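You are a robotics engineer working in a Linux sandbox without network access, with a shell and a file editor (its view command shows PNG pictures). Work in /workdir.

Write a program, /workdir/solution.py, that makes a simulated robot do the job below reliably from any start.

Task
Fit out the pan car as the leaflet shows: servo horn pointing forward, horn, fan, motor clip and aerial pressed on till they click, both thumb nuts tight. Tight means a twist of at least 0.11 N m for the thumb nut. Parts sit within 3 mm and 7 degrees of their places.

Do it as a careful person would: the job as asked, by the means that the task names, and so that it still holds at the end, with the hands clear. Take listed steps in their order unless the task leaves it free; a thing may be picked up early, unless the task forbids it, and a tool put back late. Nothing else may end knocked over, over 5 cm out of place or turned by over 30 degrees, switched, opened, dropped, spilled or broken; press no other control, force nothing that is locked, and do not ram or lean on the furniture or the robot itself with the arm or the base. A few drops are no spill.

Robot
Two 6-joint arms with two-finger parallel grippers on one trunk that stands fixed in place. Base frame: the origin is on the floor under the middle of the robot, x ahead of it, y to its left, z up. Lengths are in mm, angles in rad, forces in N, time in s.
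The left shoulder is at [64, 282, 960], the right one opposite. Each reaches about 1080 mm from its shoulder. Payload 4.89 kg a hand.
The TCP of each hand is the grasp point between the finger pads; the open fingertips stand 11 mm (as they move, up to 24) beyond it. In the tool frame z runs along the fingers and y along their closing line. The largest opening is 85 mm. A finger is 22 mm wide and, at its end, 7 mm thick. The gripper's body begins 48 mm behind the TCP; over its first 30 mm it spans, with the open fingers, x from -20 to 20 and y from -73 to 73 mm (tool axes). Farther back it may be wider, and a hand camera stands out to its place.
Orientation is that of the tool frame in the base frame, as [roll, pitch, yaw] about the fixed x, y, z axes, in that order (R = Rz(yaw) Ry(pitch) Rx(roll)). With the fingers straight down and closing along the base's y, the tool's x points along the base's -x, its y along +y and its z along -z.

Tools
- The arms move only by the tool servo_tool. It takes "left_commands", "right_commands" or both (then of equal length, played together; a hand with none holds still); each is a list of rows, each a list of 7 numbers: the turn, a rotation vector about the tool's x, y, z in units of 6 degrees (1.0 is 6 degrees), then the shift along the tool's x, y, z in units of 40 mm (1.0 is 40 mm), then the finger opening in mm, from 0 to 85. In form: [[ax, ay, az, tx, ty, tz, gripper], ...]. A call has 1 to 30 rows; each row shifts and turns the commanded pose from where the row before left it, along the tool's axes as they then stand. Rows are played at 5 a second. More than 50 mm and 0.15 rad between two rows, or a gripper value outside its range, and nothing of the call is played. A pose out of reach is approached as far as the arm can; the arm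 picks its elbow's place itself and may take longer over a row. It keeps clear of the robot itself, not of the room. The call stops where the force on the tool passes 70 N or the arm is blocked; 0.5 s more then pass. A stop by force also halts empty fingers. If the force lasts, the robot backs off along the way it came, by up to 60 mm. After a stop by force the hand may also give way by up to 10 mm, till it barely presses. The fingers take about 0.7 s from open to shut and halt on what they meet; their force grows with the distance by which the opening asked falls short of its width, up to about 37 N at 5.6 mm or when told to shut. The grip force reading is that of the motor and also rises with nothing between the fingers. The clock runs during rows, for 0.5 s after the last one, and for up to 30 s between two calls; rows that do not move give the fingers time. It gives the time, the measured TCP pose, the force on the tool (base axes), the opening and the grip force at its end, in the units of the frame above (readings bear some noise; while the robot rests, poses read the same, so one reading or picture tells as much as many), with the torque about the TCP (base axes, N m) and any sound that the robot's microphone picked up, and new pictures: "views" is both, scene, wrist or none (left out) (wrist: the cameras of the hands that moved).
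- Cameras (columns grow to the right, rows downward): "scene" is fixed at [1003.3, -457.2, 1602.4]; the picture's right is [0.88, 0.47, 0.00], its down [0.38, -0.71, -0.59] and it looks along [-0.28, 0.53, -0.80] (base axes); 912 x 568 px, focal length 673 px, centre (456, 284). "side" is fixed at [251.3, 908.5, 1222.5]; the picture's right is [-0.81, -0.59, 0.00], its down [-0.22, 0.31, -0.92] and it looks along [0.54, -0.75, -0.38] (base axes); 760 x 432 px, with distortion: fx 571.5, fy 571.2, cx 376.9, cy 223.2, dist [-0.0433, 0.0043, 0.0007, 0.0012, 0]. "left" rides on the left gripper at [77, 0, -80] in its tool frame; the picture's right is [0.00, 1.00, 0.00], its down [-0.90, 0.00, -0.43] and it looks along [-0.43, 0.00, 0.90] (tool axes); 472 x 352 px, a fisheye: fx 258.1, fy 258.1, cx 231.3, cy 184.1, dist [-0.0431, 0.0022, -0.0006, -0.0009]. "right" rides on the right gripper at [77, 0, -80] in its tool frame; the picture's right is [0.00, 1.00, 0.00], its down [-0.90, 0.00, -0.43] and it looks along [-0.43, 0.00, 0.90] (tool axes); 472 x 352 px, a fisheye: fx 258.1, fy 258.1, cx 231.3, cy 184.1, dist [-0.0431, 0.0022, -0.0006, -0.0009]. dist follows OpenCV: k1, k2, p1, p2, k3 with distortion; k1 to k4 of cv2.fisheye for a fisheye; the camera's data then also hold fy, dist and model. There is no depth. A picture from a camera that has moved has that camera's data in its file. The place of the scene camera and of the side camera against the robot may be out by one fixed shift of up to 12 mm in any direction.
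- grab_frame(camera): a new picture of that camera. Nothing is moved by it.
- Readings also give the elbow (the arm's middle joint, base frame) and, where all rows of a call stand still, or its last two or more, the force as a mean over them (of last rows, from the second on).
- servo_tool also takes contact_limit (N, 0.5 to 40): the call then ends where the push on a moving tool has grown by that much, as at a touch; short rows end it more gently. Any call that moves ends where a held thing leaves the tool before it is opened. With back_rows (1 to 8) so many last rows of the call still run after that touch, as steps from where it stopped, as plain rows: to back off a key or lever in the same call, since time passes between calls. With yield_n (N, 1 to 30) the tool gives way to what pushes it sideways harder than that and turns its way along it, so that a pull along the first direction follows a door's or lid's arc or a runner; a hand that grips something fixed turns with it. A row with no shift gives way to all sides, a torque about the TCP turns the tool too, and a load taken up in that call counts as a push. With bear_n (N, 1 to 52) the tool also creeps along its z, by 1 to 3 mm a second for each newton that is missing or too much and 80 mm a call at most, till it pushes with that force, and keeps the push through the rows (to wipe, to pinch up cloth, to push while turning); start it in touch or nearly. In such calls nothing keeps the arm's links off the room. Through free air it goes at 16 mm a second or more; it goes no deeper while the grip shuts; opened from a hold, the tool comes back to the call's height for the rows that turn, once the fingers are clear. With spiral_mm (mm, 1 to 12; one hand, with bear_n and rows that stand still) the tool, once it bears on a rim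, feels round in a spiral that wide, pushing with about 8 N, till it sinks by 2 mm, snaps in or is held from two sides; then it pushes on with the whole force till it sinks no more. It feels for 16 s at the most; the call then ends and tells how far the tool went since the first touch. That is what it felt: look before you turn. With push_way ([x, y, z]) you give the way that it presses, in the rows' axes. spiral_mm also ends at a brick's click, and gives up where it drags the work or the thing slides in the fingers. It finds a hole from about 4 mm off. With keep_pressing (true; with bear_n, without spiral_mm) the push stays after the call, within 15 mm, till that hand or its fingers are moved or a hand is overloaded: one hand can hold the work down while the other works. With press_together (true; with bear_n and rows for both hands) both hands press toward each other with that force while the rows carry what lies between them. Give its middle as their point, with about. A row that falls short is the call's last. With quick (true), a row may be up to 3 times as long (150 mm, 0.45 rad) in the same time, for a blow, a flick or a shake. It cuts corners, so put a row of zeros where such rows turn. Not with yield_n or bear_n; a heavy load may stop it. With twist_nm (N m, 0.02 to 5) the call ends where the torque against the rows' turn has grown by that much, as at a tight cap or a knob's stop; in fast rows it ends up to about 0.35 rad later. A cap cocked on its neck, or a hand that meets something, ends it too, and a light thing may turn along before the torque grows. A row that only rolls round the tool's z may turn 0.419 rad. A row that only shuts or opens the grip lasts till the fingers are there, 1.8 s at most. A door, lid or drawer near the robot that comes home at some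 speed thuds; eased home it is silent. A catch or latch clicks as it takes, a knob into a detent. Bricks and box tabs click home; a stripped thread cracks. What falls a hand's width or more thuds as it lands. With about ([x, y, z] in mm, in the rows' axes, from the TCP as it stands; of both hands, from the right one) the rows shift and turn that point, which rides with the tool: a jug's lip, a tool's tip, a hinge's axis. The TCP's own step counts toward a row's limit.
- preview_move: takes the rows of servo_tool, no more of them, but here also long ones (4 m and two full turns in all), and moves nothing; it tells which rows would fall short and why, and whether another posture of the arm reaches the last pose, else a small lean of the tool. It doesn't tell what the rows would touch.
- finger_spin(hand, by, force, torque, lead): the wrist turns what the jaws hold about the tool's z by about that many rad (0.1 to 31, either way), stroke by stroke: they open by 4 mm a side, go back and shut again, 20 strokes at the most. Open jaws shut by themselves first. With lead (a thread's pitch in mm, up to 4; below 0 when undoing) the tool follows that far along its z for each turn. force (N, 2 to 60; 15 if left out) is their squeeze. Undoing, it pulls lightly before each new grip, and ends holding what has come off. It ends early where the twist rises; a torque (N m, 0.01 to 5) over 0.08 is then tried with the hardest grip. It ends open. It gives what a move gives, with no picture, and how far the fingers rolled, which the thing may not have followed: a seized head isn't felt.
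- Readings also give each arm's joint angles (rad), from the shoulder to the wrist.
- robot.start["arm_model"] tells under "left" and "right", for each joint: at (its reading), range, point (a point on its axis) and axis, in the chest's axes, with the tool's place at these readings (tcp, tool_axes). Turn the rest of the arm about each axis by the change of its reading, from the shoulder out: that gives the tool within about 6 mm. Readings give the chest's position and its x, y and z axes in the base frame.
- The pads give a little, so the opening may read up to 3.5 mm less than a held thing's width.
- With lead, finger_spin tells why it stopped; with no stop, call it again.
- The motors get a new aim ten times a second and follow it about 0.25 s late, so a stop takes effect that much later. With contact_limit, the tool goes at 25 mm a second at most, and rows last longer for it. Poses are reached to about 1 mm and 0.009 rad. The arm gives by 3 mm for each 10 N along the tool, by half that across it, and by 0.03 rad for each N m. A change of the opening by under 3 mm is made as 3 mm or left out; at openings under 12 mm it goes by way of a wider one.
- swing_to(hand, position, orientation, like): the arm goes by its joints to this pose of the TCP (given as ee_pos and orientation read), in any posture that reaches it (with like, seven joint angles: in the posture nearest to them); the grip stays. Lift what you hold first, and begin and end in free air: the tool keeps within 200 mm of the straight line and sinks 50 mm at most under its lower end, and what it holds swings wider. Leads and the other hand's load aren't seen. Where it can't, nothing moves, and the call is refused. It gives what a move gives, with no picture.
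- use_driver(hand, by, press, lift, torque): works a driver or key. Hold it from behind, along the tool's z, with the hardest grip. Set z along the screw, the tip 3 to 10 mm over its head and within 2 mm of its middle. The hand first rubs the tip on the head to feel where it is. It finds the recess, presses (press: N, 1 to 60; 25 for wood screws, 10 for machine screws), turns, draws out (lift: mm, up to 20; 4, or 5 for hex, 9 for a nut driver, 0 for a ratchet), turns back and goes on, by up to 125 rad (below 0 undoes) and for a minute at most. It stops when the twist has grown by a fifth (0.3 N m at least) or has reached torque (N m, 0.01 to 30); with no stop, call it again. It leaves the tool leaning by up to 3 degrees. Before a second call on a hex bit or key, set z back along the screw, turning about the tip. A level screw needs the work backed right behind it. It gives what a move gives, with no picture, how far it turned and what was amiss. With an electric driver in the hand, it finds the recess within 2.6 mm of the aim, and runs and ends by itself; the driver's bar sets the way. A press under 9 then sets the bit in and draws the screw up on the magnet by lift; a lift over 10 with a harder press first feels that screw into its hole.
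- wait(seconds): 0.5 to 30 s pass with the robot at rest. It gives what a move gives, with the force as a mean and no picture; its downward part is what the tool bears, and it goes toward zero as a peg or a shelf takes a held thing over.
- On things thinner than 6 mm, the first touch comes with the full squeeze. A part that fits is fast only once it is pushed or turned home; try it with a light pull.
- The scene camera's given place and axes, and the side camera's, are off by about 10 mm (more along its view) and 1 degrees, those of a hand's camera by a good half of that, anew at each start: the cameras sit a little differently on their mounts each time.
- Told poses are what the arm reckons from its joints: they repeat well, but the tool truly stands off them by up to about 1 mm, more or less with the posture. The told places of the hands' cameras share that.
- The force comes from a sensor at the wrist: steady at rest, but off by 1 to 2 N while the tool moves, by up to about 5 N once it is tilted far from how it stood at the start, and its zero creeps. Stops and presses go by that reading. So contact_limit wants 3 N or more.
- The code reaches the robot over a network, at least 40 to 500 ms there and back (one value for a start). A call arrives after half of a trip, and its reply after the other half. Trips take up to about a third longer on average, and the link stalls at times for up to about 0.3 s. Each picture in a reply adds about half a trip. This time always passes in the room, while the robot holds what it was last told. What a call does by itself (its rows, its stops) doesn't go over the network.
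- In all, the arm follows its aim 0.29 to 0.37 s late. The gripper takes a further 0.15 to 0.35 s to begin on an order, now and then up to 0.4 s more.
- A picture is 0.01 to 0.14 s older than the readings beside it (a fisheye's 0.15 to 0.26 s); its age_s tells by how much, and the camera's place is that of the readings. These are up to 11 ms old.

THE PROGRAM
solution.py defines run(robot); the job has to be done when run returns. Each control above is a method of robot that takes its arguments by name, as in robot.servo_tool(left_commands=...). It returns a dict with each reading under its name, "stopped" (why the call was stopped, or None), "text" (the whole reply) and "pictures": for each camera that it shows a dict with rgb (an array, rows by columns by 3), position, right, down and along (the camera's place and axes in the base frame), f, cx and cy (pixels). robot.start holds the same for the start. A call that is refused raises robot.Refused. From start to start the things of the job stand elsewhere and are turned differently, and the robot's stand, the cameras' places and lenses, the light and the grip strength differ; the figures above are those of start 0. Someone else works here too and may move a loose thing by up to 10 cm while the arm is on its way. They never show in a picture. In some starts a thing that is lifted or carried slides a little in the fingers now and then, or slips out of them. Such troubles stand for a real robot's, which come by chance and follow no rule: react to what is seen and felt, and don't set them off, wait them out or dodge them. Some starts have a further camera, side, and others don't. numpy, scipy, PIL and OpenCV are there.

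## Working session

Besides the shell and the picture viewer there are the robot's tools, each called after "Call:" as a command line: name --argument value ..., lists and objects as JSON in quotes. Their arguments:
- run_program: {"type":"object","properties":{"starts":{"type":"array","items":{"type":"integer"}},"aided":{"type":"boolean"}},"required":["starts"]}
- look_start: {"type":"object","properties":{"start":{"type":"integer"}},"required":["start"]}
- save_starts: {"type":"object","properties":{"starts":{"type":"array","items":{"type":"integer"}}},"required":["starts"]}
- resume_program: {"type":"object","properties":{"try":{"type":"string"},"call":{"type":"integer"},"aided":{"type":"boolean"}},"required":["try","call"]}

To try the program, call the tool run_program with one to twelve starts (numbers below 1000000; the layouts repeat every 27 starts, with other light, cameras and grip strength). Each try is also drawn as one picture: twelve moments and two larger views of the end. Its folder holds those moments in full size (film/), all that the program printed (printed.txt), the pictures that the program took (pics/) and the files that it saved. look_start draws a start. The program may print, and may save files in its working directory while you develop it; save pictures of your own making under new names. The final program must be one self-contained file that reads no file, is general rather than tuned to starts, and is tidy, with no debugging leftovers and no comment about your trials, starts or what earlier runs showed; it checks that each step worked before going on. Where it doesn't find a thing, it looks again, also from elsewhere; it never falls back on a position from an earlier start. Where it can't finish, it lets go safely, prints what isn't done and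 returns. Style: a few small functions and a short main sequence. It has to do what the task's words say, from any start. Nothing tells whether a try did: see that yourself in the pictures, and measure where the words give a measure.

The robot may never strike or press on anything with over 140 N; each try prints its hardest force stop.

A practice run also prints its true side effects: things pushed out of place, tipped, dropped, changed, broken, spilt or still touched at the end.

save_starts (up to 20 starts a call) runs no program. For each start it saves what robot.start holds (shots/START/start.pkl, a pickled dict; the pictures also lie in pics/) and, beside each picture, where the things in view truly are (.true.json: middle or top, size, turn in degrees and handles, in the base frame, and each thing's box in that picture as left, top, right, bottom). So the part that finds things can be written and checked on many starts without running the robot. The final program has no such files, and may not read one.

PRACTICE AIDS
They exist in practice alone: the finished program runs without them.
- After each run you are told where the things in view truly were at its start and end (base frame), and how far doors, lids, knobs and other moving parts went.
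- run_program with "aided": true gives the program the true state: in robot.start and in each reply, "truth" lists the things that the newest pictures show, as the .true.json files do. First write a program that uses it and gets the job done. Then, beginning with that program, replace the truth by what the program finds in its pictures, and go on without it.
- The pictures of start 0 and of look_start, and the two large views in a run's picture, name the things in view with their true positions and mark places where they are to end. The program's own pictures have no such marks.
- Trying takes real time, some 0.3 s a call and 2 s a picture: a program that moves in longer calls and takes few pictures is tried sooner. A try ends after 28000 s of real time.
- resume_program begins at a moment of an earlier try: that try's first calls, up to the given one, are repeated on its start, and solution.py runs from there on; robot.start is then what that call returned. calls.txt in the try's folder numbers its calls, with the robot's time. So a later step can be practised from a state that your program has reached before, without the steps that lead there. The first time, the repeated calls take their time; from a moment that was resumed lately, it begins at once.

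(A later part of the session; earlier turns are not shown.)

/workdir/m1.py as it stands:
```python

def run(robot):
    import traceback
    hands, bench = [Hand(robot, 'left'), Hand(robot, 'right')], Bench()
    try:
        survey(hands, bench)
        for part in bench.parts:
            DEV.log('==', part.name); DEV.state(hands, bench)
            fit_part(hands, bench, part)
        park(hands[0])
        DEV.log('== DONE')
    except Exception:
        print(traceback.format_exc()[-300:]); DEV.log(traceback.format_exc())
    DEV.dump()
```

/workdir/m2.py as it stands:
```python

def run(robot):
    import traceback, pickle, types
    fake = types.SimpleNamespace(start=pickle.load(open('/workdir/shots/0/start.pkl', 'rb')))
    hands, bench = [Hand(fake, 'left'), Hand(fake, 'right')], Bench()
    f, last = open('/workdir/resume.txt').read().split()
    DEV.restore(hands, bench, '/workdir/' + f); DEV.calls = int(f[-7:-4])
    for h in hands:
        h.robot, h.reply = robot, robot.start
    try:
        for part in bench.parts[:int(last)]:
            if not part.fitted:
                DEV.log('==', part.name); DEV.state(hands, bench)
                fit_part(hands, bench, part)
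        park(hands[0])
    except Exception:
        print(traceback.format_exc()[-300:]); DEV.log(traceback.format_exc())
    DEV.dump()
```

View /workdir/v/a.png

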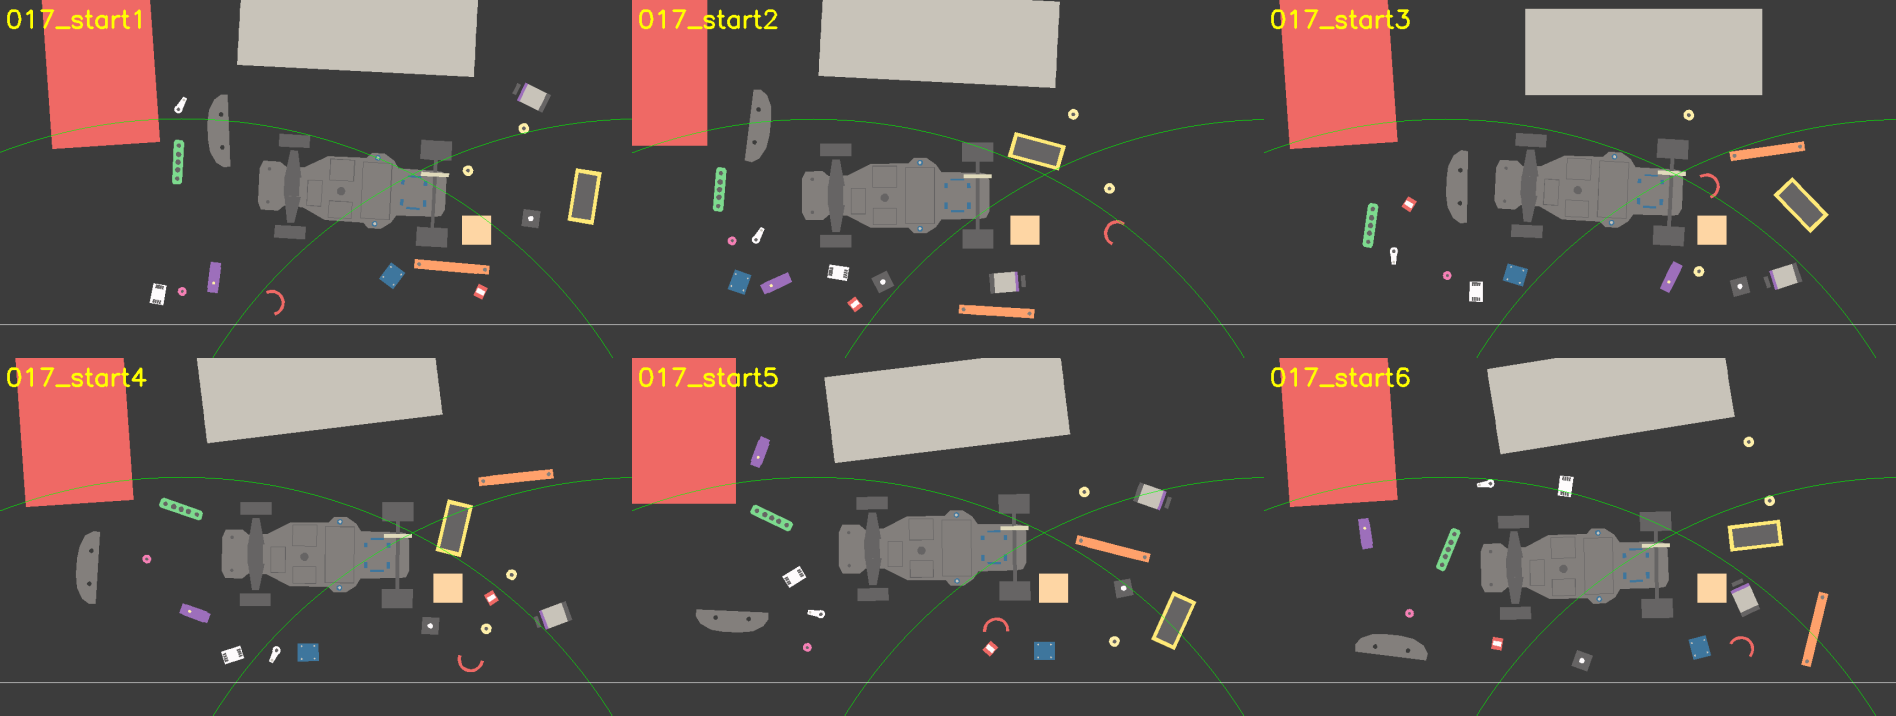

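```bash
cd /workdir; ls; wc -l src/*.py m1.py m2.py
```

```text
ba.py
bak
base0.py
build.sh
car0.pkl
crop.py
dimfit.py
fing.pkl
geo.py
lg.sh
lib.py
m1.py
m2.py
m_survey.py
models_fit.py
models_q.py
ortho.py
osheet.py
parts0_left.pkl
parts0_right.pkl
parts22.pkl
pics
resume.txt
runs
shots
sm.sh
solution.py
src
start0
surv.py
t1.py
t10.py
t11.py
t12.py
t13.py
t14.py
t15.py
t16.py
t17.py
t18.py
t19.py
t2.py
t3.py
t4.py
t5.py
t6.py
t7.py
t8.py
t9.py
tab.py
tools_view.py
v
  161 src/a_geometry.py
  266 src/b_models.py
  108 src/c_view.py
  149 src/d_find.py
  140 src/e_hand.py
   45 src/f_bench.py
  113 src/g_plan.py
  297 src/h_work.py
   49 src/z_dev.py
   14 m1.py
   18 m2.py
 1360 total
```

```bash
cd /workdir; cat src/a_geometry.py src/b_models.py
```

```text
"""Fits out the pan car, step by step as its leaflet shows.

Every thing is described by a few solids. The hand cameras find the things by colour and then
measure them by fitting the solids' edges to the pictures. Lengths are in mm, angles in degrees,
poses are 4 x 4 matrices.
"""
import itertools
from contextlib import suppress
from dataclasses import dataclass
from functools import lru_cache
from operator import itemgetter

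import cv2
import numpy as np
from scipy.spatial.transform import Rotation

TABLE = 740.0
DECK = 8.8
first = itemgetter(0)


class Trouble(Exception):
    """A step did not go as it should."""


# ---------------------------------------------------------------- poses and solids

def frame(place, axes):
    T = np.eye(4)
    T[:3, :3], T[:3, 3] = axes, place
    return T


def shift(x=0.0, y=0.0, z=0.0):
    return frame((x, y, z), np.eye(3))


def turn(x=0.0, y=0.0, z=0.0):
    return frame(0, Rotation.from_rotvec(np.radians([x, y, z])).as_matrix())


def spin_of(T):
    return np.degrees(Rotation.from_matrix(T[:3, :3]).as_rotvec())


def inverse(T):
    return frame(-T[:3, 3] @ T[:3, :3], T[:3, :3].T)


def apply(T, points):
    return np.asarray(points) @ T[:3, :3].T + T[:3, 3]


def unit(v):
    return v / (np.linalg.norm(v, axis=-1, keepdims=True) + 1e-12)


def heading(T):
    return np.degrees(np.arctan2(T[1, 0] - T[0, 1], T[0, 0] + T[1, 1]))


def gap(A, B):
    """Distance and angle between two poses."""
    return np.linalg.norm(A[:3, 3] - B[:3, 3]), np.linalg.norm(spin_of(inverse(A) @ B))


def prism(outline, low, high, colour='grey', along='z'):
    """A solid as its two end rings; the outline gives the two other coordinates in their order."""
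    outline = np.asarray(outline, float)
    return np.array([np.insert(outline, 'xyz'.index(along), end, axis=1) for end in (low, high)]), colour


def circle(r, a=0.0, b=0.0, sides=24):
    t = np.arange(sides) * 2 * np.pi / sides
    return np.c_[a + r * np.cos(t), b + r * np.sin(t)]


def oblong(half_a, half_b, a=0.0, b=0.0):
    return np.array([(1, 1), (-1, 1), (-1, -1), (1, -1)]) * (half_a, half_b) + (a, b)


def mirrored(half):
    return list(half) + [(a, -b) for a, b in half[::-1]]


def mark(outline, z, colour='black'):
    """A label or hole on a level face."""
    return prism(outline, z, z, colour)


class Shape:
    """A union of solids: knows its edges and what it hides."""

    def __init__(self, solids, spacing=1.5):
        self.solids = solids
        self.corners = np.concatenate([rings.reshape(-1, 3) for rings, _ in solids])
        self.low, self.high = self.corners.min(0), self.corners.max(0)
        self.middle = (self.low + self.high) / 2
        planes, edges, count, self.colours = [], [], 0, []
        for rings, colour in solids:
            n = rings.shape[1]
            area = unit(np.cross(rings[0], np.roll(rings[0], -1, 0)).sum(0))
            sides = unit(np.cross(np.roll(rings[0], -1, 0) - rings[0], area))
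            rise = rings[1, 0] - rings[0, 0]
            up = unit(rise) if rise.any() else np.array([0, 0, 1.0])
            for i in range(n):
                a, b = count + i, count + (i + 1) % n
                edges.append((a + n, b + n, up, sides[i] if rise.any() else up, colour))
                if rise.any():
                    edges += [(a, b, -up, sides[i], colour), (a, a + n, sides[i - 1], sides[i], colour)]
            if rise.any():
                normals, on = np.r_[sides, [-up, up]], np.r_[rings[0], rings[:, 0]]
                planes.append(np.c_[normals, (normals * on).sum(1)])
                self.colours.append(colour)
            count += 2 * n
        self.planes = np.concatenate(planes).astype(np.float32)
        self.starts = np.cumsum([0] + [len(p) for p in planes[:-1]])
        if spacing:
            self.sample_edges(edges, spacing)

    def sample_edges(self, edges, spacing):
        a, b, n1, n2, colours = (np.array(column) for column in zip(*edges))
        counts = np.ceil(np.linalg.norm(self.corners[b] - self.corners[a], axis=1) / spacing).astype(int)
        share = np.concatenate([(np.arange(c) + 0.5) / c for c in counts])[:, None]
        a, b, n1, n2, colours = (np.repeat(v, counts, axis=0) for v in (a, b, n1, n2, colours))
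        points = self.corners[a] * (1 - share) + self.corners[b] * share
        cosine = (n1 * n2).sum(1)
        alike = colours[:, None] == np.array(self.colours)
        filled = sum((self.holds(points + 0.3 * (i * n1 + j * n2)) & alike).any(1).astype(int)
                     for i in (-1, 1) for j in (-1, 1))
        painted = (cosine > 0.9999) & (n1[:, 2] > 0.9999)
        keep = painted | np.where(cosine < 0.8, (filled != 2) & (filled != 4), ~self.holds(points + 0.3 * n1).any(1))
        self.ends, self.share = (a[keep], b[keep]), share[keep]
        self.points, self.tangents = points[keep], unit(self.corners[b] - self.corners[a])[keep]
        self.faces, self.sharp = (n1[keep], n2[keep]), (painted | (cosine < 0.8))[keep]

    def holds(self, points):
        outside = points.astype(np.float32) @ self.planes[:, :3].T - self.planes[:, 3]
        return np.maximum.reduceat(outside, self.starts, axis=1) < 0

    def hides(self, eye, points, margin=-0.25):
        """Whether the shape, grown by margin, lies between the eye and each point (in its own frame)."""
        room = self.planes[:, 3] + margin - self.planes[:, :3] @ eye.astype(np.float32)
        speed = (points - eye).astype(np.float32) @ self.planes[:, :3].T + np.float32(1e-7)
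        t = room / speed
        enter = np.maximum.reduceat(np.where(speed < 0, t, 0), self.starts, axis=1)
        leave = np.minimum.reduceat(np.where(speed > 0, t, 1), self.starts, axis=1)
        return (enter < leave).any(1)

    def outline_from(self, eye):
        """Indices of the edge points that show from the eye (in the shape's frame)."""
        one, two = ((normals * (eye - self.points)).sum(1) > 0 for normals in self.faces)
        shown = np.flatnonzero((one | two) & (self.sharp | (one != two)))
        return shown[~self.hides(eye, self.points[shown])]


def lying(shape, R):
    """The pose in which the shape, turned by R, lies on the table's plane, centred on the origin."""
    corners = apply(R, shape.corners)
    x, y, _ = (corners.min(0) + corners.max(0)) / 2
    return shift(-x, -y, -corners[:, 2].min()) @ R

# ---------------------------------------------------------------- the things of the job

def transponder():
    return [prism(oblong(8.9, 10.8), 0, 13.6, 'red'), mark(oblong(7.2, 3.7), 13.6, 'white')]


def servo():
    body = oblong(9.8, 19.8)
    return [prism(body, 0, 15.5, 'purple'), prism(body, 15.5, 24.5), prism(body, 24.5, 32.6, 'purple'),
            prism(oblong(8.9, 27), 25.2, 27, 'purple'), prism(circle(8.3, 0, -10), 32.6, 37.6, 'purple'),
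            prism(circle(2.3, 0, -10, 12), 37.6, 43, 'brass')]


def horn():
    return [prism(circle(7), 0, 9.2, 'white'), prism(mirrored([(4, 5.6), (24, 3.5)]), 0, 4.4, 'white'),
            mark(circle(2.8, sides=12), 9.2), prism(circle(2, 19.8, sides=8), 7.4, 9)]


def controller():
    return ([prism(oblong(18.6, 15.8), 0, 15, 'blue'), prism(oblong(17, 15), 15, 19.6, 'blue')]
            + [prism(circle(1.2, x, y, 8), 19.6, 23.4) for x, y in oblong(11.6, 11.6)])


def receiver():
    return [prism(oblong(17.8, 11.8), 0, 15.8, 'white')] + [
        mark(oblong(2.9, 1.1, x, y), 15.8) for x in (-13.5, 13.5) for y in (-6, -2, 2, 6)]


def fan():
    return ([prism(oblong(15, 15), 0, 10, 'black'), mark(circle(13), 10), mark(circle(4.5, sides=12), 10, 'white')]
            + [mark(circle(2.1, x, y, 8), 10) for x, y in oblong(11.6, 11.6)])


def motor():
    can = circle(17.6, 0, 17.7, 32)
    return [prism(can, 17, 25.5, 'black', 'y'), prism(can, -20, 17, 'grey', 'y'), prism(can, -25.5, -20, 'purple', 'y'),
            prism(circle(10.3, 0, 17.7), -38.4, -31.8, 'black', 'y')]


def clip():
    arc = circle(1)[1:12]
    inner, outer = (np.r_[[(r, 0)], r * arc + (0, 1.8), [(-r, 0)]] for r in (18.7, 23.3))
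    return [prism([inner[i], outer[i], outer[i + 1], inner[i + 1]], -6.8, 6.8, 'red', 'y') for i in range(12)]


def battery():
    return [prism(oblong(23.2, 47.7), 0, 25, 'yellow'), mark(oblong(16.8, 40.4), 25)]


def strap():
    return ([prism(oblong(7.9, 67.8), 0, 3.2, 'orange'), prism(oblong(7.9, 46.3), 3.2, 10, 'orange')]
            + [mark(circle(3.2, 0, y, 12), 3.2, 'carbon') for y in (-60, 60)])


def nut():
    return [prism(circle(9.2), 3, 13, 'brass'), prism(circle(5.6), 0.1, 3, 'brass'),
            prism(circle(3, sides=12), 0, 0.1, 'black'), mark(circle(3, sides=12), 13)]


def foam():
    outline = mirrored([(-19.9, 64.8), (-7.8, 65.7), (4.9, 57.3), (14.6, 38), (17.8, 14.5)])
    return [prism(outline, 0, 17.6, 'carbon')] + [mark(circle(3.7, -7, y, 12), 17.6, 'hole') for y in (-30, 30)]


def brace():
    return ([prism(mirrored([(8.9, 36), (6, 39.7), (-6, 39.7), (-8.9, 36)]), 0, 8.6, 'green')]
            + [mark(circle(r, 0, y, 12), 8.6) for r, y in ((3.6, -30), (4.5, -14), (4.5, 0), (4.5, 14), (3.6, 30))])


def aerial():
    return [prism(circle(7.5), 0, 13, 'pink'), prism(circle(1.8, sides=12), 13, 78, 'pink'),
            prism(circle(2.2, sides=12), 78, 85, 'black')]


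def pocket(x, y, half_x, half_y, floor, rim):
    return ([prism(oblong(0.1, half_y, x + s * half_x, y), floor, rim, 'black') for s in (-1, 1)]
            + [prism(oblong(half_x, 0.1, x, y + s * half_y), floor, rim, 'black') for s in (-1, 1)])


def chassis():
    """x is forward, y to the car's left, z up from the table."""
    plate = [(-166.5, 28.5), (-160.3, 39.7), (-149, 41.3), (-79.1, 42.4), (-69.7, 56.4), (-52.5, 67.9), (-29.3, 67.8),
             (-19.6, 58.2), (50, 57.5), (92, 35.9), (125.7, 35), (136.2, 44), (167.2, 43.8), (173.3, 30)]
    solids = [mark(mirrored(plate), DECK, 'carbon'), prism(oblong(13.5, 17, 113.4), DECK, 18.8, 'black'),
              prism(circle(7.1, 23.5, 4), DECK, 9.5, 'black'), prism(circle(2.3, 23.5, 4, 12), 9.5, 22.7, 'black'),
              prism(circle(25, -145.6, 27.8), -38.1, -32, 'cream', 'y'),
              prism(circle(2.9, -145.6, 27.8, 12), -62, 62, 'black', 'y'),
              prism(oblong(11.7, 1.5, -108.5, 28.6), DECK, 36, 'blue'),
              prism(oblong(11.7, 1.3, -108.5, -29.3), DECK, 21.7, 'blue')]
    solids += pocket(-40.5, 0, 26.3, 51, DECK, 17) + pocket(23.5, 37.5, 21, 15.1, DECK, 14)
    solids += pocket(23.5, -34.5, 22, 19.2, DECK, 14.8) + pocket(71.5, 9.9, 13.1, 23.2, DECK, 20.5)
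    solids += pocket(113.4, 0, 12, 14, 18.8, 23.7)
    for s in (-1, 1):
        solids += [prism(circle(4.7, -40.5, s * 60, 16), DECK, 34.2, 'blue'),
                   prism(circle(2.3, -40.5, s * 60, 12), 34.2, 46),
                   prism(circle(2.7, 155.5, s * 30, 12), DECK, 58, 'black'),
                   prism(circle(27.8, -145.6, 27.8, 32), s * 62, s * 96.2, 'black', 'y'),
                   prism(circle(27.8, 112.5, 27.8, 32), s * 72, s * 94, 'black', 'y'),
                   prism([(97, s * 18), (126, s * 18), (118.6, s * 65.3), (106, s * 65.3)], 13, 13.5, 'black'),
                   prism(oblong(2.6, 5.3, -108.5 + s * 20.7, 18.5), DECK, 26.7, 'blue'),
                   prism(oblong(2.6, 3.8, -108.5 + s * 20.7, -18.1), DECK, 26.7, 'blue')]
        solids += [mark(circle(2.6, x, s * y, 8), DECK, 'grey') for x, y in ((-160.6, 24.2), (-88.6, 34), (-74.6, 30.1))]
    return solids


def leaflet():
    return [prism(oblong(6, 215, 12 * i + 4), 0, 20 * i + 20) for i in range(13)]


def shell():
    return [prism(oblong(210, 98), 0, 72, 'red'), prism(oblong(130, 55), 72, 110, 'red')]


def wooden_rest():
    return [prism(oblong(26, 26), 0, 22, 'wood')]


def fingertip(opening):
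    """How far the fingertips stand beyond the TCP."""
    return np.sqrt(57.5 ** 2 - (opening / 2 - 5.5) ** 2) - 33


def gripper(opening):
    """The fingers and their links, in the tool frame."""
    def link(y, z, radius, to_y, to_z):
        ends = np.r_[circle(radius, y, z, 16), circle(radius, to_y, to_z, 16)]
        return cv2.convexHull(np.float32(ends))[:, 0]

    y, z = opening / 2, fingertip(opening)
    pad = [(10.8, z - 37.2), (10.8, z - 3), (8, z - 0.1), (-8, z - 0.1), (-10.8, z - 3), (-10.8, z - 37.2)]
    solids = []
    for s in (-1, 1):
        solids += [prism(pad, s * (y + 0.2), s * (y + 1.8), 'black', 'y'), prism(pad, s * (y + 1.8), s * (y + 7), 'grey', 'y'),
                   prism(link(s * (y + 8.5), z - 44.3, 6.2, s * 13.2, -77), -10.8, 10.8, 'black', 'x'),
                   prism(link(s * (y + 25.7), z - 51.4, 6, s * (45 + 0.42 * y), -84), -11.8, 11.8, 'black', 'x')]
    return solids


def lattice(boxes, spacing):
    """Points on the skin of boxes, each given by its x, y and z ranges and mirrored in y."""
    points = []
    for box in boxes:
        steps = [np.linspace(a, b, int(np.ceil((b - a) / spacing)) + 1) for a, b in box]
        grid = np.array(list(itertools.product(*steps)))
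        points += [grid[(grid[..., None] == box).any((1, 2))]]
    return np.concatenate(points + [p * (1, -1, 1) for p in points]).astype(np.float32)


@lru_cache(None)
def hand_points(least, most):
    """Points on the fingers, and on the rest of the hand, as it works between two openings."""
    y, wide, z = least / 2, min(most, 85) / 2, fingertip(least)
    fingers = [((-8, 8), (y, wide + 7), (z - 1, z)), ((-11, 11), (y, wide + 7), (z - 10, z - 3)),
               ((-11, 11), (wide + 10, wide + 11), (z - 22, z - 12))]
    bulk = [((-8, 8), (y + 4, wide + 7), (z - 38, z - 24)), ((-14, 14), (y, wide + 28), (z - 60, z - 41)),
            ((-18, 18), (8, 46 + 0.5 * wide), (-84, -48)), ((-42, 42), (8, 38), (-290, -80)),
            ((62, 100), (8, 44), (-110, -84)), ((-70, -44), (8, 24), (-135, -86))]
    return lattice(fingers, 4), lattice(bulk, 16)


@dataclass
class Grasp:
    """The tool's pose and the pinched point in a part's frame, the width between the pads, and how poor a hold that is."""
    pose: np.ndarray
    centre: tuple
    width: float
    cost: float


def pinch(axis, width, centre, deepest=13, cost=0.0, leans=range(-60, 61, 10)):
    """The grasps that close along an axis of a part, with the centre inside the pads."""
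    grasps = []
    for flip, lean, depth, aside in itertools.product((0, 180), leans, (1, 2.5, 4, 6, 9, 13), (-6, 0, 6)):
        if depth <= deepest and (lean or not aside):
            pose = (shift(*centre) @ turn(z=flip + 90 * (axis == 'x')) @ turn(y=180 + lean)
                    @ shift(aside, 0, depth - fingertip(width)))
            grasps.append(Grasp(pose, centre, width, cost + 1 / (1 + depth) + abs(aside) / 40))
    return grasps


def gape(width, skew):
    """The opening that takes in a bar lying at an angle to the pads."""
    return (width + 22 * np.sin(np.radians(abs(skew)))) / np.cos(np.radians(skew))


@dataclass(eq=False)
class Part:
    """A part: its seat on the car, how deep it goes in, how it can be held and how it is fastened.

    stances are the turns in which it can lie on the table, the usual one first.
    """
    name: str
    shape: Shape
    seat: tuple
    entry: float
    symmetry: int
    grasps: list
    fastening: str = ''
    stances: tuple = ((0, 0),)
    fuss: float = 6.0
    squeeze: float = 85.0
    pose: np.ndarray = None
    shaken: bool = False
    fitted: bool = False

    @property
    def proud(self):
        """How far above its seat it may come to rest before it is fastened."""
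        return {'': 2.6, 'press': 3.2, 'poke': 6.5, 'screw': 6.3}[self.fastening]

    def middle(self):
        return apply(self.pose, self.shape.middle)

    def twins(self, T):
        """The poses in which the part looks as it does at T."""
        return np.array([T @ turn(z=360 * i / self.symmetry) for i in range(self.symmetry)])

    def is_round(self, T):
        return self.symmetry > 4 and abs(T[2, 2]) > 0.9

    def rests(self, step, tumbled=False):
        """Its poses on the table, step degrees apart."""
        poses = []
        for stance in self.stances[:None if tumbled else 1]:
            rest = lying(self.shape, turn(*stance))
            poses += [turn(z=yaw) @ rest for yaw in np.arange(0, 360 / (self.symmetry if abs(rest[2, 2]) > 0.9 else 1), step)]
        return poses


def parts_list():
    """The parts in the leaflet's order."""
    def righting(axis, width, centre):
        return pinch(axis, width, centre, deepest=4, cost=1.5, leans=range(-135, 136, 90))

    def block(z, x, y, height):
        return sum((pinch(axis, width, (0, 0, z)) + righting(axis, width, (0, 0, height / 2))
                    for axis, width in (('x', x), ('y', y))), [])

    def bar(z, width, reach):
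        return sum((pinch('x', width, (0, y, z), cost=0.6 * abs(y) / reach) for y in (-reach, 0, reach)), [])

    def thumb_nut(side, y):
        grasps = pinch('x', 18.4, (0, 0, 8), deepest=6) + righting('x', 18.4, (0, 0, 8))
        return Part(f'{side} thumb nut', Shape(nut(), 1), (-40.5, y, 38), 8.6, 24, grasps, 'screw', box[:3], fuss=1e3)

    box = ((0, 0), (180, 0), (90, 0), (0, 90))
    return [
        Part('transponder', Shape(transponder()), (113.4, 0, 20.5), 4, 2, block(9, 17.8, 21.6, 13.6), '', box),
        Part('servo', Shape(servo()), (71.5, 9.9, DECK), 12, 1, bar(24, 19.6, 12) + righting('y', 54, (0, 0, 26)), '',
             ((0, 0), (0, 90), (0, -90))),
        Part('horn', Shape(horn(), 1), (71.5, 0, 47.4), 6, 1, pinch('y', 14, (0, 0, 6)), 'press'),
        Part('speed controller', Shape(controller()), (23.5, -34.5, DECK), 6.5, 2, block(11.5, 37.8, 31.6, 18), '', box),
        Part('receiver', Shape(receiver()), (23.5, 37.5, DECK), 5.5, 2, block(11, 35.6, 23.6, 15.8), '', box),
        Part('fan', Shape(fan()), (23.5, -34.5, 29), 4, 4, pinch('x', 30, (0, 0, 6)) + righting('x', 30, (0, 0, 5)), 'press', box[:3]),
        Part('motor', Shape(motor()), (-108.5, 0, 10.8), 26, 1, bar(16, 35.4, 12) + pinch('y', 64, (0, -6.5, 16), cost=1.5)),
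        Part('motor clip', Shape(clip()), (-108.5, 18.5, 27), 10, 2, pinch('x', 46.6, (0, 0, 2), leans=range(-105, 106, 5)),
             'poke', ((90, 0), (0, 0)), fuss=0.5),
        Part('battery', Shape(battery(), 2), (-40.5, 0, DECK), 8.5, 2, bar(17, 46.6, 25)),
        Part('strap', Shape(strap(), 2), (-40.5, 0, 35), 12, 2, bar(6, 15.8, 36)),
        thumb_nut('left', 60),
        thumb_nut('right', -60),
        Part('foam bumper', Shape(foam(), 2), (162.5, 0, DECK), 50, 1, pinch('x', 37.7, (-1, 0, 11)), squeeze=6),
        Part('brace', Shape(brace()), (155.5, 0, 26.6), 32, 2, bar(5.5, 17.8, 26)),
        Part('aerial', Shape(aerial()), (23.5, 4, 12), 11, 24, pinch('x', 3.6, (0, 0, 22), deepest=6) + righting('x', 15, (0, 0, 7)),
             'press', ((0, 0), (94, 0)))]
```

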